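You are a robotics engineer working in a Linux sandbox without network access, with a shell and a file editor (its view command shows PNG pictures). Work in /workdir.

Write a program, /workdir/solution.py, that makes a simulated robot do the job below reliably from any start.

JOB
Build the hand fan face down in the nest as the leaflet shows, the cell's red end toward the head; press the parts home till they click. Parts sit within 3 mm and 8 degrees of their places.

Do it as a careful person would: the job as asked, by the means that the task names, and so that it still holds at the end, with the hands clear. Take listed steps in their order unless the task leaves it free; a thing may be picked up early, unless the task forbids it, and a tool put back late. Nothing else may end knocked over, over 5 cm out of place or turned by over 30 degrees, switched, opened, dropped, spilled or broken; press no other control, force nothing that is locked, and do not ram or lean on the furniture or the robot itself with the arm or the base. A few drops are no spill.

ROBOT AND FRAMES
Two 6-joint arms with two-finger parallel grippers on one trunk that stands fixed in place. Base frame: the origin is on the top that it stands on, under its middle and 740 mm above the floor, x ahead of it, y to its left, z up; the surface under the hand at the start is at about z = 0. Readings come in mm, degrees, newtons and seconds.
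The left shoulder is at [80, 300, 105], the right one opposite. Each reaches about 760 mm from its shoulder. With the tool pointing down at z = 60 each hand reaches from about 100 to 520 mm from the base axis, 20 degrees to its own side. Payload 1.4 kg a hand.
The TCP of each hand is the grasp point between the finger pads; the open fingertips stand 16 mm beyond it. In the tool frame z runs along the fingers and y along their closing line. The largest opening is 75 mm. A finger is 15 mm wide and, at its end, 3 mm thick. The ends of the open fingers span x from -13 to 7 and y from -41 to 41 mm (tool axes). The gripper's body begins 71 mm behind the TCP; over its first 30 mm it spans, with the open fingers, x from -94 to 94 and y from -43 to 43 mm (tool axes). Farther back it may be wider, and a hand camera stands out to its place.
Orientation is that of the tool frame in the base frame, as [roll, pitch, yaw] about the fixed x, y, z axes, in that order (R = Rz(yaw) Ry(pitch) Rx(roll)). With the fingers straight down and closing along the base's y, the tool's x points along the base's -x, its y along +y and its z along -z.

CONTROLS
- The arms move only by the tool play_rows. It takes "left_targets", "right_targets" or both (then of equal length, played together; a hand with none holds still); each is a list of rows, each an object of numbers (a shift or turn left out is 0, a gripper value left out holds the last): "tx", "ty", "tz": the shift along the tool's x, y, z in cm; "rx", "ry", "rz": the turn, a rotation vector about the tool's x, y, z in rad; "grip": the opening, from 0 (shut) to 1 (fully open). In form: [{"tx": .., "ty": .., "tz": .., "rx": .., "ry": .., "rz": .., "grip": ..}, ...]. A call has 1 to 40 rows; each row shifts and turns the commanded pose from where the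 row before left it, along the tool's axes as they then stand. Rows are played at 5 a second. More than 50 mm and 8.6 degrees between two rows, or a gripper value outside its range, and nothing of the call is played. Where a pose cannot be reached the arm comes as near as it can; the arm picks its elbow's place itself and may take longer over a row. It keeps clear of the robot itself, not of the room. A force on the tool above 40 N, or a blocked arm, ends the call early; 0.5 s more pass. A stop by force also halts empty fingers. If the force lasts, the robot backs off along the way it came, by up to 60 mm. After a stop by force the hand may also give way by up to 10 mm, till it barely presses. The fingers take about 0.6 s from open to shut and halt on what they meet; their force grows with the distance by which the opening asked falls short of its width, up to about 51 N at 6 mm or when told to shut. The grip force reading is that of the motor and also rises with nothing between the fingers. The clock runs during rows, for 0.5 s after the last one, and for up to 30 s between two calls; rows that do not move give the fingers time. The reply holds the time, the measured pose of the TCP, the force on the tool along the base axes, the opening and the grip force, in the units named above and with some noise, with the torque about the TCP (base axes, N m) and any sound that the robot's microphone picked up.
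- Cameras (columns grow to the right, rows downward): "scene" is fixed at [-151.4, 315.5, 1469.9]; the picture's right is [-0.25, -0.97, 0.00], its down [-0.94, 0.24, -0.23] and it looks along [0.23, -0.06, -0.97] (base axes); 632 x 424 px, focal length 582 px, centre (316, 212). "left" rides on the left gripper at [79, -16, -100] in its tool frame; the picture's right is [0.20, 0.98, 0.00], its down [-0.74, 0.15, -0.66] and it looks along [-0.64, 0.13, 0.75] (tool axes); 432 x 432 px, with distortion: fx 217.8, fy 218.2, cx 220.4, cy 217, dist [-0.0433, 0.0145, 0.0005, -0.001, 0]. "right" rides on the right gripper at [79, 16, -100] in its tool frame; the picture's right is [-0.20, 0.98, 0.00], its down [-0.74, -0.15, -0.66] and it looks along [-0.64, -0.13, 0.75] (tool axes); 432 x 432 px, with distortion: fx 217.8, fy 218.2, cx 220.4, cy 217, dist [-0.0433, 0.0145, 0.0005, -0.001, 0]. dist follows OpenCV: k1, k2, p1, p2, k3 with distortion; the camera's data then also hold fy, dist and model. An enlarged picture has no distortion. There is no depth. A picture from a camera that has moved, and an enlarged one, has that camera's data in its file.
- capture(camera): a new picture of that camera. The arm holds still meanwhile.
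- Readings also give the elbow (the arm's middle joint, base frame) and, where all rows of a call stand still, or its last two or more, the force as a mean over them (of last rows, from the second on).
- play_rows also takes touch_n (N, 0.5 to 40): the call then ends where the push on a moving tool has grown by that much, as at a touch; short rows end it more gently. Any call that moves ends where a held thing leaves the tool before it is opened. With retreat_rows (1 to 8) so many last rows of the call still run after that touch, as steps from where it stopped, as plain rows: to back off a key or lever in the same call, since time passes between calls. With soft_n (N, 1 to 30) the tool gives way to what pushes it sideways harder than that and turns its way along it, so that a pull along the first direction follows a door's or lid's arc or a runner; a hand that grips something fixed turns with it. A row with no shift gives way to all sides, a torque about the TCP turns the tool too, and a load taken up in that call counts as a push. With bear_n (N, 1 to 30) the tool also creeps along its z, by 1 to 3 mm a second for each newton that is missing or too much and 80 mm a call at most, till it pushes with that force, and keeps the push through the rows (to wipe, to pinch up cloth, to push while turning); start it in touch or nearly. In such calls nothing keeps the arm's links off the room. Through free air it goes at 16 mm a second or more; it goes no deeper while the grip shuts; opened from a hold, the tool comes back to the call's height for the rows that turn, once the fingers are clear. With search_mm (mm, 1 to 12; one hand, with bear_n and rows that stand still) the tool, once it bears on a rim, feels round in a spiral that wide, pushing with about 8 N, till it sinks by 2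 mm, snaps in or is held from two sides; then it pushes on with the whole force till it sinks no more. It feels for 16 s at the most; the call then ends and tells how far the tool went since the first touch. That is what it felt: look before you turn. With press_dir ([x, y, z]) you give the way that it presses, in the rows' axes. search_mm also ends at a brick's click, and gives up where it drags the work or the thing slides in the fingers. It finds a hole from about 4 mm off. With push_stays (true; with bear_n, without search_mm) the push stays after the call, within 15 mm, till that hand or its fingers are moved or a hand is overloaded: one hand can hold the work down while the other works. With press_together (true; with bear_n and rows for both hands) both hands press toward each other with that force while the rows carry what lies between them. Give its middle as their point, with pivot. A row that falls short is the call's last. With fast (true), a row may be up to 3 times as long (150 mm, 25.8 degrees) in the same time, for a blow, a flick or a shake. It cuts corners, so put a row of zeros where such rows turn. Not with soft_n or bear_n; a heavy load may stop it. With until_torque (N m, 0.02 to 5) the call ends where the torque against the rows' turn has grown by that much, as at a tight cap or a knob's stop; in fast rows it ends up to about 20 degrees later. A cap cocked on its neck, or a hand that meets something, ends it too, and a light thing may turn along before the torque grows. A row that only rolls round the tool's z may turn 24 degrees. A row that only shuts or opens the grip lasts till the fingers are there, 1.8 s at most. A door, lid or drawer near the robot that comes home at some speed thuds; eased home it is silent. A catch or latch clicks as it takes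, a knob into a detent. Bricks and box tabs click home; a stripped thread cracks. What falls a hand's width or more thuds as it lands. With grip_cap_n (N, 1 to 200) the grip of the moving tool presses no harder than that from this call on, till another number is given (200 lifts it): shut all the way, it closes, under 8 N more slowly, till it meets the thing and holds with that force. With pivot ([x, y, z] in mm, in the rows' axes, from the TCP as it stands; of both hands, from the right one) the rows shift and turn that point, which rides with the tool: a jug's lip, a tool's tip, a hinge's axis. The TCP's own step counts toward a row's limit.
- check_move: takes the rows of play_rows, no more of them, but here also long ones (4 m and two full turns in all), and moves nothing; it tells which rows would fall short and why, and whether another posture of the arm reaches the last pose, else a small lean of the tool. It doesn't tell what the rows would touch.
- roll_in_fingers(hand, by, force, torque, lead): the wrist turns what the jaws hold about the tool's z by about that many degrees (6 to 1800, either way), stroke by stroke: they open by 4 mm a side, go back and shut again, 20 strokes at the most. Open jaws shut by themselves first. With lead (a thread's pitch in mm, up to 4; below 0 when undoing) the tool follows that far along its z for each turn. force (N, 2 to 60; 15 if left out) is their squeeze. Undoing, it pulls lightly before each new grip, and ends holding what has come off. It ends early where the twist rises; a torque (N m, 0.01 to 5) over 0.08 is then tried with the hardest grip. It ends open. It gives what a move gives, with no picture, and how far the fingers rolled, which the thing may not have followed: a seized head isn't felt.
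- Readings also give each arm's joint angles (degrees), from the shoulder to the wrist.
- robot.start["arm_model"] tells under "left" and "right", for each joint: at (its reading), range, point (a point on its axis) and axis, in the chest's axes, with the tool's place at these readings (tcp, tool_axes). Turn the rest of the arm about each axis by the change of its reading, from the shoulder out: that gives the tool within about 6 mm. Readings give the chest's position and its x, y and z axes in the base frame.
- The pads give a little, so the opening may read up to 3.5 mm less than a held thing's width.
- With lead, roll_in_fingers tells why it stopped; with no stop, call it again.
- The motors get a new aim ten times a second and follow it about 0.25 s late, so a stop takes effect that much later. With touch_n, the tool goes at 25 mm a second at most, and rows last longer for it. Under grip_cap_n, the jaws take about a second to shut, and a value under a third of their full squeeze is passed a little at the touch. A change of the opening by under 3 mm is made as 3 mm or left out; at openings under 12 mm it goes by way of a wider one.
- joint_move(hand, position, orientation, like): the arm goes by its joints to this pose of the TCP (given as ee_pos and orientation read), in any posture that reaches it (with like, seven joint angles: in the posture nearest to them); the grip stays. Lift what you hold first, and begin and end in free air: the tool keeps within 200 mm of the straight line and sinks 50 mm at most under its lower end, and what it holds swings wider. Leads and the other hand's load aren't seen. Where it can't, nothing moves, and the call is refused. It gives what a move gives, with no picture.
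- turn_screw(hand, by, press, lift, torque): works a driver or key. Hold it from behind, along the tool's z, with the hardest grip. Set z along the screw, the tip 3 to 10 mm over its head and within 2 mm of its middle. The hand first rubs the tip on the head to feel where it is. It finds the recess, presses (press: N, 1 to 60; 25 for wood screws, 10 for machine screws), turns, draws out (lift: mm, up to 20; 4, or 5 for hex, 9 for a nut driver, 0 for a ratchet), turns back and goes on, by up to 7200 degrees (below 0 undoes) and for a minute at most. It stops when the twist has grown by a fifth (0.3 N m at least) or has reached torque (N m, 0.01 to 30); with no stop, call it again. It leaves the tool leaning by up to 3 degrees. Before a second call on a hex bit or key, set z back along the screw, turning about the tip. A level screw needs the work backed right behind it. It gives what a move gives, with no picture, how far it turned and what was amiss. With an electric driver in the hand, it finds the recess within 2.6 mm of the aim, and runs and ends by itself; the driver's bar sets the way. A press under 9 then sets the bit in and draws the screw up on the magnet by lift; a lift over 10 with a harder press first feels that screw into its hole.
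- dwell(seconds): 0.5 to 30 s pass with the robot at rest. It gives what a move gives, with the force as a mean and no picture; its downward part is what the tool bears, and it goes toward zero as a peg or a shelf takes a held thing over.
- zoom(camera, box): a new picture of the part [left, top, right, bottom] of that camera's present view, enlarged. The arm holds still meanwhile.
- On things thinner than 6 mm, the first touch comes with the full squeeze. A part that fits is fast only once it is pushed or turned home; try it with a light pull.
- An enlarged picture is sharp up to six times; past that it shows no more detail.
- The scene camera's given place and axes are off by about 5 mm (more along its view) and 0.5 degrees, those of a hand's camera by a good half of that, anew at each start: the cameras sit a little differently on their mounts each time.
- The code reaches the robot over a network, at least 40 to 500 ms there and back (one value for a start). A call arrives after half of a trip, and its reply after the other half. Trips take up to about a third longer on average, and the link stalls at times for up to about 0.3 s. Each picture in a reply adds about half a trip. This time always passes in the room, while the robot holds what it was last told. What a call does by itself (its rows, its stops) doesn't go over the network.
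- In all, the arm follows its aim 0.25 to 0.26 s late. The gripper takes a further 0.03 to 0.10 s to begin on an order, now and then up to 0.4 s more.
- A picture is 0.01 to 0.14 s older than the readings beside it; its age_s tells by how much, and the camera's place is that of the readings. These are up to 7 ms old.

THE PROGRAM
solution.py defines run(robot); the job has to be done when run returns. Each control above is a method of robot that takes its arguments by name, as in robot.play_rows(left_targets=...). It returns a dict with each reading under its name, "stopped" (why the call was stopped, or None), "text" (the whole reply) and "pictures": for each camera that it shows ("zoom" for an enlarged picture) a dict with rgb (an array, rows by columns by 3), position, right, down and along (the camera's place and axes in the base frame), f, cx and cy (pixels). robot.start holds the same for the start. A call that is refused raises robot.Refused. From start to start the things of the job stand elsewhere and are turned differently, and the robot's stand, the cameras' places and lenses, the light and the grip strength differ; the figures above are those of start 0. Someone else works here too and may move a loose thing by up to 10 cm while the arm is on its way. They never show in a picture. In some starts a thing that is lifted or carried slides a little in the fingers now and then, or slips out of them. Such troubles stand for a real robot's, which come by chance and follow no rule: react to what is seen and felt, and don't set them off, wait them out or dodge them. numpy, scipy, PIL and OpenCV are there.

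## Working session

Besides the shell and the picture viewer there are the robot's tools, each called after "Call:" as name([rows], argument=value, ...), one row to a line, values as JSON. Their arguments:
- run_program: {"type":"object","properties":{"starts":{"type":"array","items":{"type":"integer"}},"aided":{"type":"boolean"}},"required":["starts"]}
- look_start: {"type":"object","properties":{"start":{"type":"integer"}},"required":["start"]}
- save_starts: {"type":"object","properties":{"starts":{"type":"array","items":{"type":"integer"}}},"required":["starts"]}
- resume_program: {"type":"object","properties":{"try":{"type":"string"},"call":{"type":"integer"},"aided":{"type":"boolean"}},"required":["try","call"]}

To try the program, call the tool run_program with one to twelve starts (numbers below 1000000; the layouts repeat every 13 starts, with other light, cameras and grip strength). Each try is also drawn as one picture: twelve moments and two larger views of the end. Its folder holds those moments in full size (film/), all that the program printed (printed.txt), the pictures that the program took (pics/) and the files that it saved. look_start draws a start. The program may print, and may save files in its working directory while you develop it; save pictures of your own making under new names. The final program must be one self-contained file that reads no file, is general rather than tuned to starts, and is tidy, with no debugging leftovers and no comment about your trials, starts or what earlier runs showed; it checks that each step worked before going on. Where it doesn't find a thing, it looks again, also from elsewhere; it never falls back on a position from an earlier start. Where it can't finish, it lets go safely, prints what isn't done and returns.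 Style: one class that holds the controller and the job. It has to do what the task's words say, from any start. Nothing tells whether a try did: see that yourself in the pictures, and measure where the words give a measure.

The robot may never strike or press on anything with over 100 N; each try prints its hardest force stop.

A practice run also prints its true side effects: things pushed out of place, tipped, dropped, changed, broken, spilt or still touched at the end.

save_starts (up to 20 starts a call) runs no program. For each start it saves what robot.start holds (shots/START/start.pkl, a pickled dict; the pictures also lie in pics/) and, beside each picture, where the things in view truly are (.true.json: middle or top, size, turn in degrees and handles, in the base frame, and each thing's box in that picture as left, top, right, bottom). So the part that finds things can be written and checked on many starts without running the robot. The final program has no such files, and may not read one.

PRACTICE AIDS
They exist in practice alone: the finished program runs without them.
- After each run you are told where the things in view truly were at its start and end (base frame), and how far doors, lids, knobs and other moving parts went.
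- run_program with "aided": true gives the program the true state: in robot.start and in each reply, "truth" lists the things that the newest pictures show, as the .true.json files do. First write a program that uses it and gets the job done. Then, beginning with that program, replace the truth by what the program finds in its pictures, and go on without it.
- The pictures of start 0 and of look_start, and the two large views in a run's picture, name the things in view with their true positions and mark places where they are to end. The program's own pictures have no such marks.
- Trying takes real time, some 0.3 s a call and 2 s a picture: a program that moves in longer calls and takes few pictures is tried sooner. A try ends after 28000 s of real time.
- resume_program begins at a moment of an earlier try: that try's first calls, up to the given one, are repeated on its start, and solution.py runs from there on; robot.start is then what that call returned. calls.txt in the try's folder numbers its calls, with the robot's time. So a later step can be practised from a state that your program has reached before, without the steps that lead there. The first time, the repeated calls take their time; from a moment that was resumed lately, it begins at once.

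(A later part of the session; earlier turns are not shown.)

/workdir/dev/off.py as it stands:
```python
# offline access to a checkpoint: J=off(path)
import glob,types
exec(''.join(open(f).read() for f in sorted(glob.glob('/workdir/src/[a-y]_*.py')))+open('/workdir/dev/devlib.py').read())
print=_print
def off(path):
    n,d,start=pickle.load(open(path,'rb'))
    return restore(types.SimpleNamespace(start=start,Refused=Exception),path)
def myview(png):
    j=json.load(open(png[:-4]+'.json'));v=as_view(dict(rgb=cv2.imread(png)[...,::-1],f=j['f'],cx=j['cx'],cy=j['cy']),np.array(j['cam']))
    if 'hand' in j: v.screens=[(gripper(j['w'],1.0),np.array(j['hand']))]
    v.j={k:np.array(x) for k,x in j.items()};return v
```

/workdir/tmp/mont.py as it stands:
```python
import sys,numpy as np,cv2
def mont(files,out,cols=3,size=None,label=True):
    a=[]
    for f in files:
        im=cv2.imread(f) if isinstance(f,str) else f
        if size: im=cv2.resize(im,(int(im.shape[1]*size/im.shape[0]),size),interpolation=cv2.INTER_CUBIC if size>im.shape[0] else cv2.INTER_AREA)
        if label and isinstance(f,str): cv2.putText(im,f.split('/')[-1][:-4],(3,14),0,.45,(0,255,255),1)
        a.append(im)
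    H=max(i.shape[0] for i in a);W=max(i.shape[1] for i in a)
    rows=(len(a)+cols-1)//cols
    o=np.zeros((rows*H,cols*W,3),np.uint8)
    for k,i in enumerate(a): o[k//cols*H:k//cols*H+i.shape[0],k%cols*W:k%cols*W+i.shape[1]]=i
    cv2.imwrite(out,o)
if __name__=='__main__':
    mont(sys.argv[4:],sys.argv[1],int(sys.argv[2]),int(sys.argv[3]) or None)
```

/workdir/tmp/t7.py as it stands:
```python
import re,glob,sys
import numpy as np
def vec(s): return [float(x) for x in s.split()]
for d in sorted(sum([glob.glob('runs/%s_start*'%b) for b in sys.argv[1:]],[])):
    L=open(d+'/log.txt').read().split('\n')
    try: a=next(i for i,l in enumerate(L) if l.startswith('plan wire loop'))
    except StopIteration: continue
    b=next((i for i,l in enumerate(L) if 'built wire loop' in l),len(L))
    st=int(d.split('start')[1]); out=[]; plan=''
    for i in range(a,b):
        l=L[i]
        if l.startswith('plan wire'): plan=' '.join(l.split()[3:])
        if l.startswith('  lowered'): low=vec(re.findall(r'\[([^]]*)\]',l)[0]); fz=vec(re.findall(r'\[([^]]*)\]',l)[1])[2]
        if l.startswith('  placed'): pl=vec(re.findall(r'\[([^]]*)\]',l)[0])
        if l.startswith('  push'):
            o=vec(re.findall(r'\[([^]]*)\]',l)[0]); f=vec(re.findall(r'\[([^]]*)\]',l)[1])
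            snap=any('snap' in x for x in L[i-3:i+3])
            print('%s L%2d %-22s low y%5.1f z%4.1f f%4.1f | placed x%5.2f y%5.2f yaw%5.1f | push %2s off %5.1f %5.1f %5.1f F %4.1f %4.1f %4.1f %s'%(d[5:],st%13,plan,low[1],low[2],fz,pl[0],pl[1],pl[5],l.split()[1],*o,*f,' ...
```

```bash
cd /workdir; cat src/c_models.py; python3 tmp/t7.py 055 062 076
```

```text
# ---------------------------------------------------------------- models


def nest():
    plate = loft([[(-49.35 + e, -164.4 + e, z), (49.35 - e, -164.4 + e, z), (49.35 - e, 44.15 - e, z),
                   (-49.35 + e, 44.15 - e, z)] for e, z in ((0, 8.9), (0, 9.3), (0.7, 10))])
    cheek = prism([(17.5, 22.9), (23.9, 22.9), (23.9, 30.7), (19.5, 33.1), (17.5, 30.4)], -118, -104.2, (0, 2, 1))
    return solid([plate, lathe([(30, 10), (37, 10), (37, 16.9), (31.8, 16.9), (30, 14.85)]),
                  box(-23.9, 23.9, -118, -104.2, 10, 22.9), *mirrored(cheek), box(-7.8, 7.8, -158, -148.3, 10, 32.15),
                  *[disc(4.2, 10, 12, (x, y), 12) for x in (-41.15, 41.15) for y in (-156.2, 35.7)]],
                 [box(-49.3, 49.3, -164.3, 44.1, 0, 8.9)])


PEDESTALS = (-50, 0, 50)


def pallet():
    return solid([box(-75, 75, -28, 28, 0, 5)], [box(x - 6, x + 6, -6, 6, 5, 14) for x in PEDESTALS])


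def mast():
    pole = moved(disc(23, 0, 700), pose([0, 0, 90]) @ spin("y", -17))
    return solid([disc(53, 0, 68), disc(37, 68, 102), pole])


def housing():
    foot = [(27.55, 4.9), (25.4, 4.9), (25.4, 0), (28.3, 0), (29.5, 1.25)]
    rim = [(29.5, 26), (28.25, 26), (27.55, 24.7), (27.55, 22.1), (24.45, 22.1), (24.45, 20.3), (27.55, 20.3)]
    post = prism([(10.4, 6.25), (11.8, 6.25), (11.8, 11.95), (10.4, 10.65)], 7, 11.8, (0, 2, 1))
    return solid([lathe(foot + rim, -50.2, 230.2, 40), lathe(foot + [(29.5, 12.8), (27.55, 12.8)], 230.2, 309.8, 10),
                  disc(18.05, 0, 6.25, sides=40), *repeated(mirrored(post), 4)])


def tile():
    return solid([box(-10.05, 10.05, -10.05, 10.05, 0.15, 3.85)])


def heat_sink():
    fins = [m for y, x in ((4, 8.6), (6, 7.4), (8, 5.2)) for m in mirrored(box(x, 10, y - 0.4, y + 0.4, 8.95, 9))]
    cup = lathe([(7.86, 3), (8.66, 3), (9.65, 8.95), (9.65, 9), (8.66, 9), (7.86, 7.95)], sides=32)
    return solid([box(-10, 10, -10, 10, 0, 2.95), cup, *repeated(fins, 4)], [tube(8, 9.55, 2.95, 8.9, sides=16)])


def motor():
    return solid([turned([(7, 0), (7.6, 0.6), (7.6, 2.45)]), disc(7.6, 2.45, 13.25), disc(0.9, 13.25, 21, sides=20)])


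def rotor():
    blade = loft([[(r * np.cos(a), r * np.sin(a), 1.9 + 11.1 * s + e)
                   for r, e in ((8.3, -0.27), (12.5, -0.27), (19.25, -0.27), (19.25, 0.27), (12.5, 0.27), (8.3, 0.27))
                   for a in [np.radians(68.75 * s + 0.2 * (r - 19.25))]] for s in np.linspace(0, 1, 7)])
    return solid([turned([(8.97, 0.85), (8.97, 14.4), (8.22, 16.6)]), *repeated([blade], 5)])


def frame():
    pairs = [box(15.27, 17.05, -130.45, -21.5, 4.8, 13), box(9.82, 14.87, -113.25, -59.15, 2, 9.84),
             *[box(9.82, 14.87, y - 0.92, y + 0.92, 9.84, 11.87) for y in (-76.85, -93.8)],
             *[box(13.93, 15.27, y - 3.9, y + 3.9, 9.84, 15.3) for y in (-58.15, -102.4)]]
    return solid([lathe([(23, 9), (27, 9), (27, 14.2), (26.35, 17), (23, 17)], -76.1, 256.1, 44),
                  tube(23, 27, 9, 12, first=256.1, last=283.9, sides=4), *[m for pair in pairs for m in mirrored(pair)],
                  box(-13.5, 13.5, -52.6, -27.15, 2, 8.6), box(-9, 9, -28.8, -27.6, 8.6, 11.55),
                  *[box(-3, 3, y - 0.3, y + 0.3, 4.8, 15.1) for y in (-53.35, -120.15)],
                  box(-15.27, 15.27, -121.6, -120.4, 2, 13), box(-10.2, 10.2, -124.57, -121.9, 9.1, 12.8),
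                  box(-10.2, 10.2, -130.45, -127.5, 9.1, 12.8)],
                 [box(-15.27, 15.27, -130.35, -25, 1, 2), box(-10.1, 10.1, -130.35, -121.9, 2, 9.1)])


def board():
    return solid([box(-13, 13, -11, 11, 0, 1.05), box(-5.8, 5.8, -5.8, 5.8, 1.05, 9.2),
                  box(-12.15, -7.65, -3.95, 3.95, 1.05, 4.45), box(7.65, 12.5, -4.25, 4.25, 1.05, 3.9),
                  box(-5, 3, 7.2, 10.15, 1.05, 2.5)])


def cell():
    halves = [(8.4, -32.45), (9.2, -31.65), (9.2, 21.3)], [(9.2, 21.3), (9.2, 31.65), (8.4, 32.45)]
    return solid([moved(turned(profile), pose([0, 0, 9.2]) @ spin("x", -90)) for profile in halves])


def clamp():
    return solid([box(-12.5, 12.5, -7.1, 7.1, 10.4, 11.4), *mirrored(box(9.9, 12.5, -7.1, 7.1, 0, 10.4))])


def wire_loop():
    """The line of light along the shiny wire. The pins count threefold, as it is they that have to fit."""
    bow = [(12.8 * np.cos(a), 11.9 * np.sin(a) - 1.4, 2) for a in np.linspace(np.pi, 2 * np.pi, 13)]
    pins = mirrored(wire([(8.7, 15.1, 2), (11.4, 15.1, 2)]))
    shape = solid([wire([(-12.8, 16, 2), *bow, (12.8, 16, 2)]), *pins * 3])
    shape.gleam = 1.1
    return shape


def shell():
    drum = lathe([(28.05, 0), (29.5, 0), (29.5, 31), (28.1, 31), (27.4, 30.15), (27.4, 24.3), (24.35, 24.3),
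                  (24.35, 22.4), (28.05, 22.4)])
    steps = [box(-x, x, -124.5, -27.8, *z) for x, z in ((16.9, (0, 8)), (15.37, (8, 9.7)), (13.45, (9.7, 11.65)))]
    return solid([drum, *steps, box(-10.45, 10.45, -130.5, -124.5, 0, 11.65),
                  *mirrored(box(29.5, 30.65, -1.8, 1.8, -14.2, 13.15))])


def grille():
    return solid([tube(24.87, 27, 1.4, 4.2), turned([(7, 3.7), (7, 12), (6.05, 13)])])


def trim_ring():
    return solid([lathe([(24.33, 0.2), (26, 0.2), (26, 3.6), (29.5, 3.6), (29.5, 9.75), (28.4, 11), (26.3, 11),
                         (24.33, 8.3)])])


TIP = 16.0
DOWN = pose(R=np.diag([-1.0, 1.0, -1.0]))
# Cross-sections of a finger: distance from its tip, back edge (tool x), inner and outer face (from the opening).
FINGER = np.array([(0, -6.3, 0, 2.5), (1, -7.2, 0, 3.05), (27, -28, 0.3, 7.6), (50, -49, 3, 17), (76, -94, 3, 27)])


def fingers(width, margin=0.0, sections=FINGER):
    m, w = margin, width / 2
    V, F = loft([[(x - m, w + a - m, z), (6.5 + m, w + a - m, z), (6.5 + m, w + b + m, z), (x - m, w + b + m, z)]
                 for d, x, a, b in sections for z in [TIP - d + m * (d == 0)]])
    return [(V, F), (V * [1, -1, 1], F[:, ::-1])]


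def gripper(width, margin):
    return solid(fingers(width, margin) + [box(-94, 12, -70, 70, -95, -56), box(-80, 5, -45, 45, -200, -95)])


# ---------------------------------------------------------------- the parts, in the leaflet's order


def holds(tip, width, headings=(0,), leans=(0,), slack=9, squeeze=200, rest=np.eye(4)):
    """Grasps with the middle of the fingertips at a point of the part as it rests; at heading 0 they close along y."""
    return [SimpleNamespace(pose=inv(rest) @ pose(tip) @ spin("z", a) @ DOWN @ spin("y", lean) @ pose([0, 0, -TIP]),
                            width=width, opening=min(width + slack, 74), lean=abs(lean), squeeze=squeeze)
            for a in headings for lean in leans]


def leaning(grasp, lean):
    """The grasp with the hand leaning further about its closing line, and a little higher for it."""
    T = pose([0, 0, 3.5 * abs(np.sin(np.radians(lean)))]) @ grasp.pose @ pose([0, 0, TIP]) @ spin("y", lean)
    return SimpleNamespace(**{**vars(grasp), "pose": T @ pose([0, 0, -TIP]), "lean": abs(lean)})


def narrowed(grasp):
    """The grasp for a tight spot."""
    return SimpleNamespace(**{**vars(grasp), "opening": grasp.width + 4})


def new_part(name, shape, period=360, catch=0, **more):
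    """A thing that looks the same after each period of turn about its z.

    host, seat: the nest or the earlier part that takes it, and its place there. twist: how far it may sit turned.
    entries: heights above the seat at which it meets its guides, each with the shift toward the head that clears it.
    catch: height at which it waits to be clicked home. overhangs: whether that push is beyond the saddle.
    waits, play: its pose over the seat when let go, and how much that varies. slop: how far aside a push still helps.
    short: height at which the fingers have to let go. release: height under which they may.
    grasps: holds to fit it with. handles: more holds to move it with. presses: where fingertips push it home.
    pushes: how often that is tried before it is taken out and set in anew.
    rests: how it can lie. raisers, shifters: holds to stand it up from its side, and to move it as it lies.
    tint: a colour test and points that pass it. near, fell: where it was lost, and the pose that it fell from.
    let_in: the way by which it came into its seat."""
    low, high = shape.V.min(0), shape.V.max(0)
    usual = dict(catch=catch, release=max(catch, 1.5) + 1, short=0, overhangs=False, twist=7, handles=[], pushes=3,
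                 waits=np.eye(4), play=(0.4, 0.4, 3, 2, 2, 2), slop=2.5, rests=[np.eye(4)], tint=None, near=None,
                 fell=None, let_in=None)
    return SimpleNamespace(name=name, shape=shape, period=period, turns=[spin("z", a) for a in range(0, 360, period)],
                           middle=(low + high) / 2, radius=np.linalg.norm(shape.V - (low + high) / 2, axis=1).max(),
                           **{**usual, **more})


def new_parts():
    along, across, any_way = (0, 180), (90, 270), range(0, 360, 30)
    square, round_ = 90, 15
    side, slants = pose([0, 0, 7.6]) @ spin("x", 90), (0, 15, -15, 28, -28, 35, -35)
    return [
        new_part("front housing", housing(), host="nest", seat=(0, 0, 8.8), entries={7.7: 0}, twist=1.2,
                 grasps=holds((0, 0, 12), 59, (60, 75, 90, 105, 120, 240, 255, 270, 285, 300), (0, 15, -15), 14),
                 handles=holds((0, 0, 5), 59, (0, 30, 150, 180, 210, 330), slack=14),
                 presses=[holds((0, 0, 26), 55.5, (70, 90, 110, 250, 270, 290))]),
        new_part("cooler tile", tile(), square, host="front housing", seat=(0, 0, 6.25), entries={5.7: 0}, short=4.2,
                 release=7.3, tint=(pale, *grid([-3, 3], [-3, 3], [3.85])),
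                 grasps=holds((0, 0, 1.3), 20), presses=[holds((0, 0, 4), 0)]),
        new_part("heat sink", heat_sink(), square, host="front housing", seat=(0, 0, 10.25), entries={2: 0}, catch=0.7,
                 grasps=holds((0, 0, 3.5), 20), presses=[holds((0, 0, 9), 15, (0, 30, 60))]),
        new_part("motor", motor(), round_, host="heat sink", seat=(0, 0, 3), entries={6: 0}, catch=2,
                 grasps=holds((0, 0, 7.5), 15), presses=[holds((0, 0, 13), 6)], rests=[np.eye(4), side],
                 raisers=holds((0, -6, 5.6), 15, [90], [-31], rest=side)
                 + holds((0, -6, 5.6), 15, [270], [31], rest=side),
                 shifters=[hold for y in (-6, -10, -3) for hold in holds((0, y, 5.6), 15, across, slants, rest=side)]
                 + holds((0, -10.5, 4.5), 21, along, slants, squeeze=20, rest=side)),
        new_part("rotor", rotor(), 72, host="motor", seat=(0, 0, 14), entries={6.3: 0}, catch=2,
                 grasps=holds((0, 0, 13.3), 18, (0, 18, 36, 54)), presses=[holds((0, 0, 16.6), 0, (0, 36))]),
        new_part("frame", frame(), host="nest", seat=(0, 0, 23), entries={10: 0, 4.5: 0}, catch=1,
                 grasps=holds((0, -55, 6), 34, across, (0, 15, -15)),
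                 handles=holds((0, -85, 6), 34, across) + holds((0, -30, 6), 34, across),
                 presses=[holds((0, 0, 17), 47, (60, 90, 120, 240, 270, 300))]),
        new_part("driver board", board(), host="frame", seat=(0, -40.8, 8.6), entries={6.5: 0, 3: -0.8}, catch=1.1,
                 release=2.2,
                 tint=(red, *grid([-10.3], [-2, 0, 2], [4.45])), presses=[holds((0, 0, 9.2), 0, any_way)],
                 grasps=holds((0, 0, 5.3), 11.6, across, slack=7) + holds((0, 0, 4), 11.6, along, slack=7)),
        new_part("cell", cell(), host="frame", seat=(0, -86.7, 2), entries={13: 0.6, 10.3: -0.5}, catch=5,
                 tint=(red, *grid([-4, 0, 4], [26.5], [18])),
                 grasps=holds((0, 0, 7), 18, across), presses=[holds((0, 0, 18.4), 0, any_way)],
                 handles=holds((0, -22, 4), 18, across) + holds((0, 21, 4), 18, across) + holds((0, 0, 5), 65, along)),
        new_part("cell clamp", clamp(), 180, host="frame", seat=(0, -85.3, 9.84), entries={3: 0.9}, catch=1,
                 grasps=holds((0, 0, 5), 25, [90]), handles=holds((0, 0, 6), 14.2),
                 presses=[holds((0, 0, 11.4), 0, any_way)]),
        new_part("wire loop", wire_loop(), host="frame", seat=(0, -141.2, 8.5), entries={3.3: -1.3}, catch=2.2, pushes=2,
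                 overhangs=True, waits=pose([0, 0, 1.2]) @ spin("x", 4.5), play=(1, 1.5, 0.3, 1.5, 0.5, 2), slop=1.3,
                 grasps=holds((0, -1, -0.5), 28.6, across, (0, 15, -15)) + holds((0, -1, 0.3), 28.6, across),
                 presses=[holds((0, 10.5, 4.3), 22.5, across)]),
        new_part("back shell", shell(), host="frame", seat=(0, 0, 13), entries={14.5: 0, 5: 0}, catch=2.4,
                 rests=[pose([0, 0, 14.7]) @ spin("x", 6.3)],
                 grasps=holds((0, -66, 2), 33.8, [90], (0, -15), squeeze=12)
                 + holds((0, -48, 2), 33.8, [270], (0, 15, -15), squeeze=12),
                 handles=holds((0, -85, 2), 33.8, across, squeeze=12),
                 presses=[holds((0, 0, 31), 55.5, any_way), holds((0, -85, 11.65), 15, any_way)]),
        new_part("grille", grille(), round_, host="back shell", seat=(0, 0, 24.3), entries={7: 0},
                 grasps=holds((0, 0, 6.5), 14), presses=[holds((0, 0, 13), 0)]),
        new_part("trim ring", trim_ring(), round_, host="back shell", seat=(0, 0, 27.4), entries={4: 0}, catch=1.5,
                 grasps=holds((0, 0, 5), 59, slack=14, squeeze=20), presses=[holds((0, 0, 11), 52)])]
055_start49 L10 left direct 0.96 0     low y -0.3 z 2.5 f 0.4 | placed x-0.37 y-0.33 yaw -0.1 | push 19 off   0.7   0.4  -2.8 F  3.2  0.1 20.3 SNAP
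055_start50 L11 left direct 0.22 15    low y -0.9 z 2.1 f 2.0 | placed x-0.01 y 0.73 yaw -1.0 | push 24 off   0.0  -0.1  -2.5 F -0.8 -0.6 23.2 
055_start50 L11 left direct 0.22 15    low y -0.9 z 2.1 f 2.0 | placed x-0.05 y-0.18 yaw -0.2 | push 19 off   0.3  -0.5  -3.2 F  1.2  1.0 18.8 SNAP
055_start51 L12 left direct 0.72 15    low y -0.9 z 2.6 f 2.8 | placed x-0.55 y-0.28 yaw -0.8 | push 19 off  -0.3   0.6  -3.1 F  0.8 -1.6 17.6 SNAP
055_start53 L 1 right direct 0.67 15   low y -0.1 z 1.7 f 3.0 | placed x 0.46 y 0.91 yaw  0.8 | push 24 off   0.1  -0.7  -2.3 F -0.1  2.3 24.9 
055_start53 L 1 right direct 0.67 15   low y -0.1 z 1.7 f 3.0 | placed x 0.43 y 0.01 yaw  0.5 | push 29 off  -0.8  -1.5  -4.0 F -0.6  1.2 27.4 
055_start53 L 1 right direct 0.67 15   low y -0.1 z 1.7 f 3.0 | placed x 0.40 y-0.06 yaw  1.0 | push 29 off  -1.2  -1.5  -4.2 F -1.7  1.1 28.2 
055_start53 L 1 right direct 0.67 15   low y -1.3 z 2.9 f 5.7 | placed x 0.26 y-0.24 yaw -0.1 | push 24 off   0.9   0.3  -4.0 F  0.0  0.2 24.2 
055_start53 L 1 right direct 0.67 15   low y -1.3 z 2.9 f 5.7 | placed x 0.11 y-0.84 yaw -0.4 | push 14 off   0.6  -0.4  -2.6 F -1.8  0.3 14.6 SNAP
055_start54 L 2 left direct 0.7 15     low y -1.2 z 3.2 f 5.4 | placed x 0.15 y 0.18 yaw -0.6 | push 24 off  -1.8   0.2  -3.2 F -0.2 -0.5 24.1 SNAP
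055_start55 L 3 right direct 0.87 0    low y -1.3 z 2.7 f 6.6 | placed x 0.41 y 0.74 yaw  0.4 | push 24 off  -0.8  -1.8  -3.2 F  0.2  0.6 23.5 
055_start55 L 3 right direct 0.87 0    low y -1.3 z 2.7 f 6.6 | placed x 0.54 y 0.31 yaw  0.7 | push 29 off  -2.5  -3.3  -4.6 F  0.1  0.2 24.9 SNAP
055_start56 L 4 left direct 0.93 0     low y -0.6 z 2.4 f 2.2 | placed x-0.52 y-0.02 yaw -2.5 | push 24 off   0.3   0.1  -3.6 F -0.2 -0.1 26.0 
055_start56 L 4 left direct 0.93 0     low y -0.6 z 2.4 f 2.2 | placed x-0.25 y 0.06 yaw -1.4 | push 29 off  -0.9   1.4  -6.2 F  0.7 -0.4 28.8 
055_start56 L 4 left direct 0.93 0     low y -0.6 z 2.4 f 2.2 | placed x-0.22 y 0.07 yaw -1.7 | push 29 off  -0.7   2.5  -6.0 F -0.4 -0.7 27.0 
055_start56 L 4 left direct 0.93 0     low y -0.4 z 2.9 f 3.6 | placed x 0.18 y-0.24 yaw -1.0 | push 19 off   0.7   0.3  -3.5 F  1.1 -1.6 20.1 SNAP
055_start57 L 5 left direct 0.93 0     low y -0.3 z 1.7 f 3.0 | placed x-0.15 y-0.18 yaw -0.2 | push 19 off   0.4   1.4  -3.2 F  0.7 -1.1 18.4 SNAP
055_start58 L 6 left direct 0.94 0     low y -1.3 z 1.9 f 2.5 | placed x 0.13 y-0.13 yaw -0.1 | push 19 off   0.5   1.2  -3.2 F -1.2 -0.7 16.2 SNAP
055_start59 L 7 left direct 0.73 15    low y -1.0 z 1.9 f 2.8 | placed x 0.25 y 0.90 yaw -0.6 | push 19 off   1.4   0.6  -3.2 F  0.4 -0.1 19.6 SNAP
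055_start60 L 8 left direct 0.79 0     low y -0.5 z 2.2 f 4.0 | placed x-0.06 y 0.16 yaw -1.2 | push 24 off   1.1   0.8  -3.5 F  0.0  0.2 24.4 
055_start60 L 8 left direct 0.79 0     low y -0.5 z 2.2 f 4.0 | placed x 0.05 y 0.24 yaw -1.1 | push 29 off  -1.3   1.7  -4.9 F  0.5  0.2 26.3 
055_start60 L 8 left direct 0.79 0     low y -0.5 z 2.2 f 4.0 | placed x-0.09 y 0.16 yaw -1.1 | push 29 off  -1.4   2.3  -5.3 F  0.1 -1.0 26.3 
055_start60 L 8 left direct 0.79 0     low y -1.2 z 2.8 f 4.6 | placed x-0.39 y 0.27 yaw -2.0 | push 24 off  -0.9   1.9  -2.9 F  0.7 -0.1 24.9 
055_start60 L 8 left direct 0.79 0     low y -1.2 z 2.8 f 4.6 | placed x-0.26 y 0.27 yaw -1.9 | push 29 off  -1.2   2.2  -5.2 F -0.8 -1.8 27.0 
055_start60 L 8 left direct 0.79 0     low y -1.2 z 2.8 f 4.6 | placed x-0.38 y 0.85 yaw -2.0 | push 29 off  -0.2   1.2  -4.7 F  0.4 -1.0 26.8 
055_start60 L 8 left direct 0.79 0     low y -1.0 z 2.7 f 2.6 | placed x 0.14 y 0.53 yaw  0.1 | push 19 off   0.2   1.1  -3.5 F  0.3 -0.3 19.0 SNAP
062_start61 L 9 left direct 0.95 0     low y -1.3 z 2.7 f 4.5 | placed x-0.15 y 0.17 yaw -1.7 | push 24 off   0.5   1.4  -2.3 F -0.2 -0.6 23.6 
062_start61 L 9 left direct 0.95 0     low y -1.3 z 2.7 f 4.5 | placed x-0.05 y 0.06 yaw -1.2 | push 29 off  -1.1   1.6  -4.9 F  0.3 -1.4 27.4 
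062_start61 L 9 left direct 0.95 0     low y -1.3 z 2.7 f 4.5 | placed x-0.05 y 0.82 yaw -1.4 | push 29 off  -1.6   1.4  -4.9 F  0.4 -1.3 27.8 
062_start61 L 9 left direct 0.95 0     low y -1.0 z 2.8 f 5.0 | placed x 0.20 y 0.87 yaw  0.3 | push 19 off   1.1   0.3  -3.0 F  1.1 -0.4 19.6 SNAP
062_start62 L10 left direct 0.66 15    low y -1.7 z 3.1 f 5.5 | placed x 0.31 y-0.02 yaw -0.0 | push 24 off   1.1  -0.1  -3.5 F  1.0 -1.3 23.1 SNAP
062_start63 L11 left direct 0.21 15    low y -1.0 z 2.4 f 2.8 | placed x 0.18 y-0.01 yaw -0.5 | push 19 off   1.1   0.1  -3.8 F  0.2  1.0 18.2 SNAP
062_start65 L 0 left direct 0.36 0     low y -1.3 z 2.8 f 6.5 | placed x 0.01 y-0.23 yaw -0.6 | push 19 off   0.1   1.0  -3.6 F -0.5 -0.8 14.5 SNAP
062_start66 L 1 right direct 0.67 15   low y -1.2 z 2.7 f 2.7 | placed x 0.34 y-0.11 yaw -0.1 | push 19 off  -0.2   0.6  -3.2 F  2.4  1.1 17.5 SNAP
062_start67 L 2 left direct 0.46 15    low y -0.7 z 2.2 f 3.5 | placed x 0.29 y-0.09 yaw -0.1 | push 24 off  -0.4   0.0  -4.0 F  0.9  0.2 24.3 
062_start67 L 2 left direct 0.46 15    low y -0.7 z 2.2 f 3.5 | placed x 0.12 y-0.10 yaw -1.2 | push 19 off   0.6   0.4  -2.8 F  0.9 -1.5 19.4 SNAP
062_start68 L 3 right direct 0.87 0    low y -2.2 z 2.3 f 5.5 | placed x 0.36 y 0.20 yaw  0.3 | push 24 off  -0.8  -1.6  -2.1 F -1.7  2.6 23.1 
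062_start68 L 3 right direct 0.87 0    low y -2.2 z 2.3 f 5.5 | placed x 0.60 y 0.10 yaw  0.9 | push 29 off  -1.3  -2.6  -4.6 F  0.4  0.9 26.1 
062_start68 L 3 right direct 0.87 0    low y -2.2 z 2.3 f 5.5 | placed x 0.51 y 0.10 yaw  1.1 | push 29 off  -1.8  -3.0  -4.5 F  1.0  0.7 27.3 
062_start68 L 3 right direct 0.87 0    low y -1.2 z 2.1 f 3.4 | placed x 0.27 y-0.02 yaw  0.4 | push 19 off  -0.2  -0.4  -3.7 F -0.4 -0.6 18.7 SNAP
062_start69 L 4 left direct 0.93 0     low y -0.6 z 2.8 f 0.2 | placed x 1.28 y 0.08 yaw -0.2 | push 14 off   1.0   0.2  -3.5 F  0.9 -0.3 15.7 SNAP
062_start70 L 5 left direct 0.93 0     low y -0.6 z 2.5 f 2.7 | placed x 0.19 y 0.03 yaw  0.1 | push 24 off   1.2   0.7  -1.8 F  0.3 -0.9 23.1 
062_start70 L 5 left direct 0.93 0     low y -0.6 z 2.5 f 2.7 | placed x 0.15 y 0.08 yaw  0.1 | push 29 off  -0.9   2.4  -4.5 F  1.8  0.4 28.4 
062_start70 L 5 left direct 0.93 0     low y -0.6 z 2.5 f 2.7 | placed x 0.15 y 0.11 yaw  0.4 | push 29 off  -0.5   1.3  -4.6 F  0.3  0.9 26.1 
062_start70 L 5 left direct 0.93 0     low y -1.2 z 2.5 f 4.0 | placed x-0.29 y-0.14 yaw -1.0 | push 19 off  -0.4   1.0  -3.4 F  0.6 -1.2 18.9 SNAP
062_start71 L 6 left direct 0.94 0     low y -0.4 z 2.3 f 2.7 | placed x 0.06 y 0.56 yaw -0.1 | push 19 off   0.5   0.3  -2.8 F -0.2 -0.1 18.7 SNAP
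062_start72 L 7 left direct 0.72 15    low y -0.8 z 2.1 f 3.1 | placed x 0.21 y-0.18 yaw -1.0 | push 19 off  -0.4   0.7  -3.0 F  0.6 -0.6 17.2 SNAP
076_start73 L 8 left direct 0.72 15    low y -0.8 z 2.7 f 3.5 | placed x-0.00 y 0.01 yaw -0.6 | push 19 off   0.4   0.4  -2.9 F  1.0  0.0 18.4 SNAP
076_start74 L 9 left direct 0.95 0     low y -1.2 z 2.7 f 5.2 | placed x-0.06 y-0.14 yaw -1.1 | push 24 off  -0.4   1.5  -3.1 F -0.7 -0.5 22.6 
076_start74 L 9 left direct 0.95 0     low y -1.2 z 2.7 f 5.2 | placed x 0.04 y-0.03 yaw -0.2 | push 19 off   0.4   1.2  -3.4 F -0.2  1.0 17.4 SNAP
076_start75 L10 left direct 0.65 15    low y -1.2 z 2.5 f 3.6 | placed x 0.79 y 0.08 yaw  0.9 | push 24 off   1.2   0.1  -2.5 F  1.3  0.0 24.5 
076_start75 L10 left direct 0.65 15    low y -1.2 z 2.5 f 3.6 | placed x 1.00 y 0.13 yaw  0.6 | push 29 off   0.1   1.1  -4.4 F  0.6 -0.3 28.2 
076_start76 L11 left direct 0.19 15    low y -1.3 z 3.0 f 4.6 | placed x 0.07 y 0.05 yaw -1.3 | push 24 off   0.7   0.9  -2.8 F -0.8 -1.2 24.6 
076_start76 L11 left direct 0.19 15    low y -1.3 z 3.0 f 4.6 | placed x 0.04 y 0.15 yaw -1.4 | push 29 off  -1.1   1.2  -5.2 F  0.1 -0.7 28.8 
076_start76 L11 left direct 0.19 15    low y -1.6 z 2.9 f 6.1 | placed x 0.15 y 0.04 yaw  0.4 | push 24 off   1.5  -0.8  -2.2 F  0.5 -0.8 22.9 
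076_start76 L11 left direct 0.19 15    low y -1.6 z 2.9 f 6.1 | placed x 0.19 y 0.88 yaw  0.4 | push 29 off  -0.7   0.5  -3.6 F  1.2  0.3 25.7 
076_start76 L11 left direct 0.19 15    low y -0.7 z 2.6 f 3.4 | placed x 0.20 y 0.04 yaw  0.6 | push 24 off   1.5   0.4  -1.9 F -0.9 -0.6 22.7 
076_start76 L11 left direct 0.19 15    low y -0.7 z 2.6 f 3.4 | placed x 0.18 y 0.90 yaw  0.3 | push 29 off  -0.9   1.7  -4.8 F -0.1 -0.2 27.5 
076_start76 L11 left direct 0.19 15    low y -0.4 z 2.6 f 0.7 | placed x-0.33 y 0.94 yaw -1.5 | push 24 off  -0.0   0.1  -2.6 F  0.2 -1.0 25.8 
076_start76 L11 left direct 0.19 15    low y -0.4 z 2.6 f 0.7 | placed x-0.24 y 0.90 yaw -1.3 | push 29 off  -0.3   0.8  -4.6 F  1.2 -1.9 27.7 
076_start76 L11 left direct 0.19 15    low y -0.5 z 2.0 f 1.3 | placed x-0.54 y 0.22 yaw -3.2 | push 24 off   1.2   0.4  -2.3 F  0.2 -0.6 24.1 
076_start76 L11 left direct 0.19 15    low y -0.5 z 2.0 f 1.3 | placed x-0.40 y 0.77 yaw -2.5 | push 29 off   0.1   1.1  -4.7 F  0.5 -1.4 27.9 
076_start76 L11 left direct 0.19 15    low y -1.2 z 3.2 f 4.5 | placed x-0.39 y 0.97 yaw -2.2 | push 24 off   0.4   1.2  -2.1 F  0.5 -1.1 25.6 
076_start76 L11 left direct 0.19 15    low y -1.2 z 3.2 f 4.5 | placed x-0.26 y 0.85 yaw -1.6 | push 29 off   0.3   0.6  -4.6 F  0.6 -0.5 27.8 
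076_start77 L12 left direct 0.72 15    low y -1.0 z 2.9 f 3.3 | placed x 0.15 y-0.53 yaw  0.3 | push 19 off   0.8   0.8  -3.6 F -0.3  0.5 18.5 SNAP
076_start78 L 0 left direct 0.37 0     low y -2.1 z 2.6 f 5.6 | placed x-0.26 y 0.15 yaw -2.0 | push 24 off   0.1   1.1  -2.5 F -0.8 -0.6 23.9 
076_start78 L 0 left direct 0.37 0     low y -2.1 z 2.6 f 5.6 | placed x-0.30 y 0.26 yaw -1.5 | push 29 off  -1.5   2.3  -3.8 F -0.4 -0.7 27.4 
076_start78 L 0 left direct 0.37 0     low y -0.9 z 2.2 f 6.2 | placed x-0.44 y-0.09 yaw -1.4 | push 24 off  -0.8   1.7  -4.0 F  0.5 -0.7 21.1 SNAP
076_start79 L 1 right direct 0.67 15   low y -0.8 z 1.6 f 2.8 | placed x 0.01 y 0.15 yaw -0.7 | push 24 off  -1.5  -1.6  -3.5 F -0.1 -0.8 22.7 
076_start79 L 1 right direct 0.67 15   low y -0.8 z 1.6 f 2.8 | placed x 0.03 y-0.07 yaw -0.7 | push 19 off   1.5  -0.6  -3.2 F  1.1  1.8 18.1 SNAP
076_start80 L 2 left direct 0.45 15    low y -1.1 z 2.1 f 1.6 | placed x 0.26 y-0.59 yaw  0.1 | push 24 off   0.1   0.7  -4.1 F  1.0 -0.6 24.6 SNAP
076_start81 L 3 right direct 0.87 0    low y -1.6 z 2.7 f 2.9 | placed x 0.36 y-0.30 yaw  0.9 | push 24 off   0.6  -1.9  -3.1 F  0.3  1.0 22.1 
076_start81 L 3 right direct 0.87 0    low y -1.6 z 2.7 f 2.9 | placed x 0.40 y-0.22 yaw -0.2 | push 24 off  -0.1  -1.4  -3.4 F  0.9 -0.1 21.2 SNAP
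076_start82 L 4 left direct 0.93 0     low y -0.0 z 2.7 f 2.0 | placed x 0.15 y-0.34 yaw -0.1 | push 19 off   0.3   0.3  -4.3 F -0.6 -1.2 19.5 SNAP
076_start83 L 5 left direct 0.93 0     low y -1.4 z 1.9 f 1.0 | placed x-0.70 y 0.08 yaw -1.5 | push 24 off   0.6   1.7  -2.8 F  0.0 -0.7 22.7 
076_start83 L 5 left direct 0.93 0     low y -1.4 z 1.9 f 1.0 | placed x-0.81 y-0.06 yaw -2.1 | push 29 off  -1.5   2.1  -5.0 F  0.8 -0.3 25.4 
076_start84 L 6 left direct 0.94 0     low y -0.5 z 2.8 f 3.9 | placed x 0.28 y-0.24 yaw -0.6 | push 24 off   0.3   1.9  -3.1 F -0.5 -0.5 22.7 
076_start84 L 6 left direct 0.94 0     low y -0.5 z 2.8 f 3.9 | placed x 0.60 y-0.18 yaw  0.9 | push 19 off   1.2   1.1  -3.3 F  0.0 -0.6 18.0 SNAP
```

```bash
cd /workdir; cat tmp/exp1.py; cat tmp/crop.py; cat dev/res.sh; ls runs | tail -12; ls runs/077*/my runs/082*/my | head -70
```

```text
def bear2(self, arm, T, point, force, side=(0,0), twist=0):
    q, start = joint_angles(arm.build, T), arm.q + arm.lead
    give = np.r_[side, -force] @ jacobian(arm.build, q, apply(T, point)) / STIFFNESS
    give[5] += twist
    aim = q - arm.errors - arm.play + give + np.clip(give, -FRICTION, FRICTION)
    return self.command(arm, np.linspace(start, aim, 2 + int(np.abs(aim - start).max() / 1.2))[1:], still=2)
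def push2(self, arm, goal, most):
    S=self.nest@self.cur.seat;N=self.nest[:3,:3]
    def note(tag):
        v=self.look(arm,apply(S,[0,12,4]),35);self.keep(v,'s '+tag,seat=self.seat_in(v,self.cur.part,self.cur.seat,[(self.cur.part.shape,S)])[1])
        _print(tag,N.T@(apply(self.hand(arm),[0,0,TIP])-apply(goal,[0,0,TIP])),'rot',np.degrees(N.T@offset(goal,self.hand(arm))[3:]),'F',N.T@arm.force,self.clicks-self.clicks_due())
        return self.clicks>self.clicks_due()
    self.slide(arm, raised(goal, 5), 5)
    self.settle(arm, raised(goal, 5), within=(1, 0.5, 0.5, 2))
    self.slide(arm, goal, 3)
    note('0')
    for force,side,twist in STEPS:
        ok=bear2(self,arm,goal,(0,0,TIP),force,N[:2,:2]@side,twist)
        if note('%d_%d_%d_%d'%(force,*side,twist)) or not ok: break
    self.relax(arm)
    self.slide(arm, raised(self.hand(arm), 18), 8)
    if self.clicks<=self.clicks_due(): raise SystemExit
FanBuilder.push=push2
STEPS=[(f,(0,s),0) for f,s in [(9,0),(19,0),(24,0),(9,0),(9,-3),(9,-5),(9,0),(14,0),(19,0),(24,0),(9,0),(9,3),(9,5),(9,0),(19,0),(24,0)]]
def run(robot):
    J=restore(robot,'/workdir/runs/076_start76/cp_0670_over_wire_loop.pk')
    arm=[a for a in J.arms if a.load][0];J.cur=way=arm.load
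    try:
        J.insert(way);J.drive_home(way)
    except SystemExit: pass
exec(open('/workdir/dev/off.py').read())
def crop(png,z=4.4,S=11):
    v=myview(png);seat=np.array(v.j['seat'])
    xs,ys=np.meshgrid(np.arange(-15,15,1/S),np.arange(20,10,-1/S))
    uv=project(v,apply(seat,np.stack([xs,ys,0*xs+z],-1).reshape(-1,3))).reshape(*xs.shape,2).astype(np.float32)
    im=cv2.remap(np.ascontiguousarray(v.rgb[...,::-1]),uv[...,0],uv[...,1],cv2.INTER_CUBIC)
    im=np.uint8(np.clip(im*(150/np.percentile(im,80)),0,255))
    for y in (16.63,13.7): cv2.line(im,(S*13,int((20-y)*S)),(S*17,int((20-y)*S)),(0,0,255),1)
    cv2.putText(im,png.split('/')[-1][:-4][:22],(70,14),0,.5,(0,255,255),1);return im
fs=sorted(glob.glob('runs/%s/my/*_s_*.png'%sys.argv[1]));n=int(sys.argv[2])
ims=[crop(f) for f in fs];ims+=[ims[0]*0]*(-len(ims)%n)
cv2.imwrite('tmp/m.png',np.vstack([np.hstack(ims[k:k+n]) for k in range(0,len(ims),n)]))
#!/bin/sh
# res.sh checkpoint.pk nparts [python line] : resume body building the next nparts
cat > /workdir/tmp/body.py <<Y
def run(robot):
    J=restore(robot,'$(realpath $1)')
    $3
    for part in [p for p in J.parts if p.name not in J.built][:$2]:
        J.build_in(part)
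Y
/workdir/mk tmp/body.py
076_start79
076_start80
076_start81
076_start82
076_start83
076_start84
077_start76
078_start76
079_start76
080_start76
081_start76
082_start76
runs/077_start76/my:
0673_hover_wire_loop.json
0673_hover_wire_loop.png
0676_hover_wire_loop.json
0676_hover_wire_loop.png
0687_lowered_wire_loop.json
0687_lowered_wire_loop.png
0694_placed_wire_loop.json
0694_placed_wire_loop.png
0706_p_0.json
0706_p_0.png
0709_p_4_0_0_0.json
0709_p_4_0_0_0.png
0712_p_9_0_0_0.json
0712_p_9_0_0_0.png
0715_p_14_0_0_0.json
0715_p_14_0_0_0.png
0718_p_19_0_0_0.json
0718_p_19_0_0_0.png
0721_p_22_0_0_0.json
0721_p_22_0_0_0.png
0724_p_22_0_-2_0.json
0724_p_22_0_-2_0.png
0727_p_22_0_-4_0.json
0727_p_22_0_-4_0.png
0730_p_22_0_-6_0.json
0730_p_22_0_-6_0.png
0733_p_22_0_-3_1.json
0733_p_22_0_-3_1.png
0736_p_22_0_-3_-1.json
0736_p_22_0_-3_-1.png
0739_p_22_0_0_0.json
0739_p_22_0_0_0.png
0742_p_22_0_3_0.json
0742_p_22_0_3_0.png

runs/082_start76/my:
0673_hover_wire_loop.json
0673_hover_wire_loop.png
0676_hover_wire_loop.json
0676_hover_wire_loop.png
0681_lowered_wire_loop.json
0681_lowered_wire_loop.png
0688_placed_wire_loop.json
0688_placed_wire_loop.png
0702_s_0.json
0702_s_0.png
0705_s_9_0_0_0.json
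0705_s_9_0_0_0.png
0708_s_19_0_0_0.json
0708_s_19_0_0_0.png
0711_s_24_0_0_0.json
0711_s_24_0_0_0.png
0714_s_9_0_0_0.json
0714_s_9_0_0_0.png
0717_s_9_0_-3_0.json
0717_s_9_0_-3_0.png
0720_s_9_0_-5_0.json
0720_s_9_0_-5_0.png
0723_s_9_0_0_0.json
0723_s_9_0_0_0.png
0726_s_14_0_0_0.json
0726_s_14_0_0_0.png
0729_s_19_0_0_0.json
0729_s_19_0_0_0.png
0732_s_24_0_0_0.json
0732_s_24_0_0_0.png
0735_s_9_0_0_0.json
0735_s_9_0_0_0.png
0738_s_9_0_3_0.json
```

View /workdir/tmp/m.png

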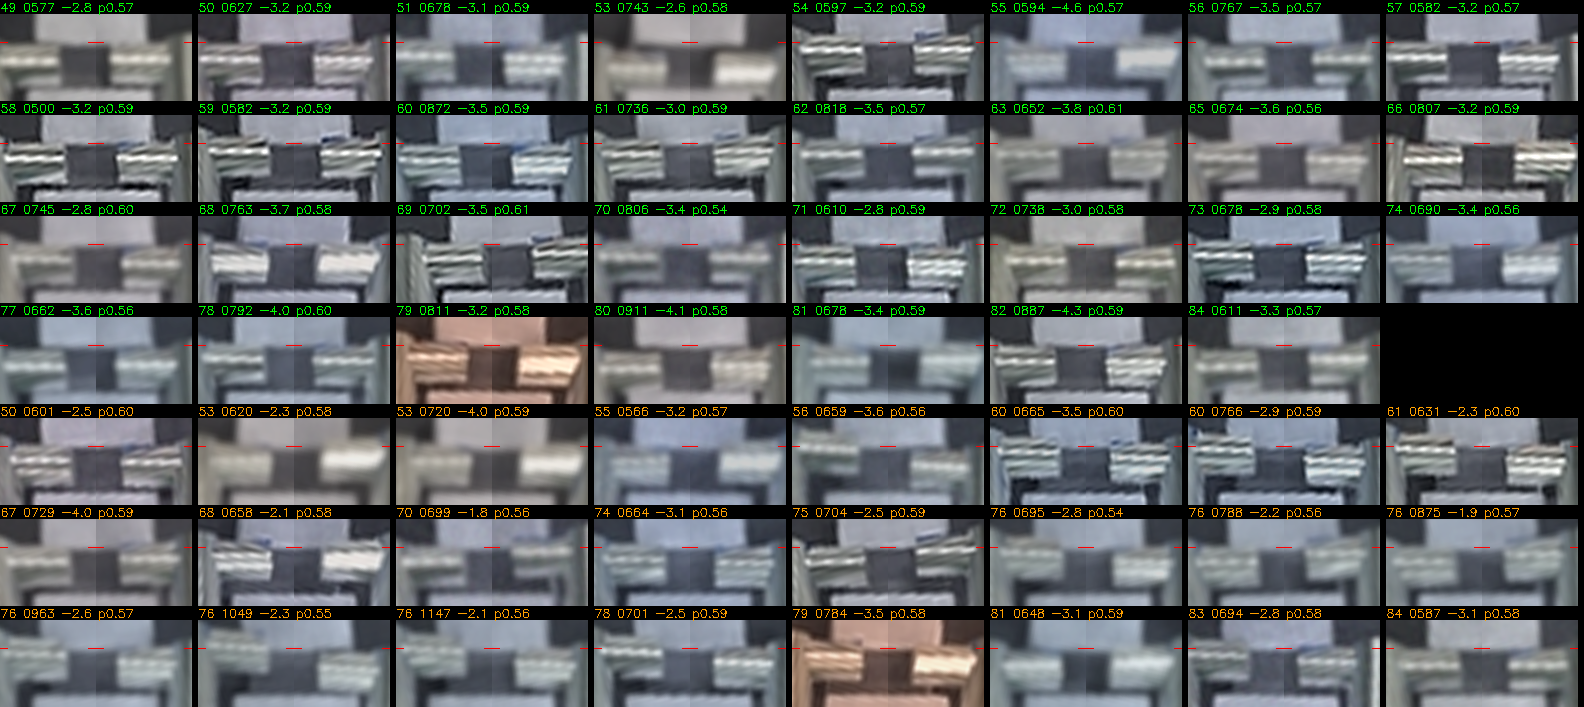

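```bash
cd /workdir; d=runs/082_start76/my; python3 tmp/mont.py tmp/m2.png 2 700 $d/0681_lowered_wire_loop.png $d/0688_placed_wire_loop.png $d/0702_s_0.png $d/0711_s_24_0_0_0.png; grep -v -E "settle" runs/082_start76/log.txt | tail -40; cat runs/082_start76/printed.txt | cut -c1-200 | tail -22
```

```text
  strain [-0.06  0.48 -0.03  0.01 -0.    0.03]
  relaxed [ 0.28 -1.55  3.18] [1.1 0.7 1.2]
  nest [ 0.06 -0.77  0.44  0.03  0.02  0.03] 0.46
  work [ 0.15 -0.18  0.01  0.    0.   -0.16] 0.4
  placed [ 0.24  0.1   1.19  5.71 -0.13 -0.48] 0.5 70.09 0.43 41.39 
  steady [ 1.7  -0.46 -0.21] [-1.7 -0.3  8. ] [ 45.14  55.09  51.99  45.17 -48.07  12.48]
  nest [ 0.25 -1.04  0.22  0.02 -0.01 -0.12] 0.38
  work [ 0.04 -0.1  -0.   -0.    0.   -0.17] 0.35
  nest [ 0.61 -0.31  0.09  0.03  0.   -0.04] 0.37
  work [-0.05 -0.06 -0.01  0.   -0.   -0.14] 0.32
  nest [ 0.54 -0.36 -0.2   0.02  0.02 -0.05] 0.34
  work [-0.1  -0.03 -0.02  0.    0.   -0.06] 0.3
  nest [ 0.31 -0.32 -0.13  0.01  0.02 -0.05] 0.32
  work [-0.03 -0.01 -0.01 -0.    0.   -0.05] 0.28
  nest [ 0.63 -0.56  0.07  0.03  0.01 -0.02] 0.36
  work [-0.01 -0.04 -0.01  0.   -0.   -0.17] 0.32
  nest [-1.63  0.12 -0.42  0.01 -0.01 -0.07] 0.34
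  work [-0.01 -0.18 -0.    0.    0.   -0.19] 0.32
  nest [-2.27  0.07 -0.58  0.01 -0.01 -0.05] 0.36
  work [-0.03 -0.06 -0.01 -0.    0.   -0.14] 0.33
  nest [ 0.97 -0.26 -0.    0.    0.01 -0.01] 0.4
  work [-0.03  0.02 -0.01 -0.   -0.   -0.18] 0.33
  nest [ 1.02 -0.19 -0.04  0.01  0.01  0.02] 0.37
  work [-0.08  0.   -0.02  0.   -0.   -0.11] 0.31
  nest [ 0.94 -0.12 -0.06  0.    0.01  0.06] 0.36
  work [-0.03  0.08 -0.01 -0.    0.   -0.09] 0.31
  nest [ 0.63 -0.38 -0.26  0.    0.02 -0.02] 0.35
  work [-0.06 -0.02 -0.02 -0.    0.   -0.07] 0.28
  nest [ 0.63 -0.03 -0.03  0.01  0.01 -0.  ] 0.37
  work [-0.02  0.05  0.   -0.   -0.   -0.13] 0.32
  nest [ 0.34 -0.4  -0.04  0.01  0.01 -0.07] 0.39
  work [-0.02  0.03 -0.01  0.    0.   -0.18] 0.44
  nest [ 1.04 -0.54  0.23  0.    0.01 -0.08] 0.41
  work [-0.03  0.04 -0.01  0.    0.   -0.17] 0.44
  nest [ 0.55 -0.17  0.03  0.01 -0.   -0.02] 0.42
  work [-0.1  -0.01 -0.01  0.   -0.   -0.05] 0.41
  nest [ 0.28 -0.12  0.07  0.01 -0.   -0.03] 0.4
  work [-0.02  0.    0.    0.   -0.   -0.05] 0.42
  nest [-0.44 -0.1  -0.29  0.    0.01 -0.05] 0.37
  work [-0.15  0.   -0.02  0.    0.   -0.09] 0.43
0 [ 1.    0.3  -0.22] rot [ 0.01 -0.19 -0.01] F [-0.1 -1.4  0.1] 0
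9_0_0_0 [ 0.04  0.88 -1.39] rot [0.21 0.01 0.08] F [ 1.   0.8 10.7] 0
19_0_0_0 [ 0.04  1.02 -2.18] rot [0.31 0.01 0.08] F [ 1.1  1.4 18.1] 0
24_0_0_0 [-0.09  0.93 -2.58] rot [0.31 0.11 0.08] F [ 0.6  0.2 24.1] 0
9_0_0_0 [ 0.25  0.8  -1.18] rot [0.31 0.01 0.08] F [ 0.3 -0.5 11.1] 0
9_0_-3_0 [-0.26 -2.05 -0.86] rot [-0.29  0.02 -0.22] F [ 0.5  2.8 10.1] 0
9_0_-5_0 [-0.46 -3.07 -0.98] rot [-0.39  0.02 -0.21] F [2.9 4.2 9.9] 0
9_0_0_0 [-0.26  0.97 -1.38] rot [0.21 0.01 0.08] F [ 0.1 -0.5  9.5] 0
14_0_0_0 [-0.39  1.18 -1.77] rot [0.21 0.11 0.08] F [ 2.  -0.2 13.6] 0
19_0_0_0 [-0.57  1.08 -1.98] rot [0.21 0.01 0.08] F [ 0.6  0.2 18.3] 0
24_0_0_0 [-0.29  0.9  -2.48] rot [ 0.21  0.11 -0.02] F [ 0.5 -0.1 23.8] 0
9_0_0_0 [-0.84  0.67 -1.38] rot [ 0.21 -0.09  0.18] F [ 1.2  1.  11.3] 0
9_0_3_0 [-0.34  1.72 -1.36] rot [ 0.41 -0.09  0.28] F [ 0.3 -2.8  9.8] 0
9_0_5_0 [-0.31  2.67 -1.44] rot [ 0.61 -0.19  0.28] F [-0.7 -4.4  9.6] 0
9_0_0_0 [-0.87  1.76 -1.36] rot [0.2  0.01 0.18] F [-0.3 -0.9  8. ] 0
19_0_0_0 [-1.07  2.   -2.05] rot [0.3  0.01 0.18] F [ 2.   0.6 19.7] 0
24_0_0_0 [-1.18  1.42 -2.86] rot [0.31 0.01 0.18] F [ 1.4  0.1 23.8] 0
```

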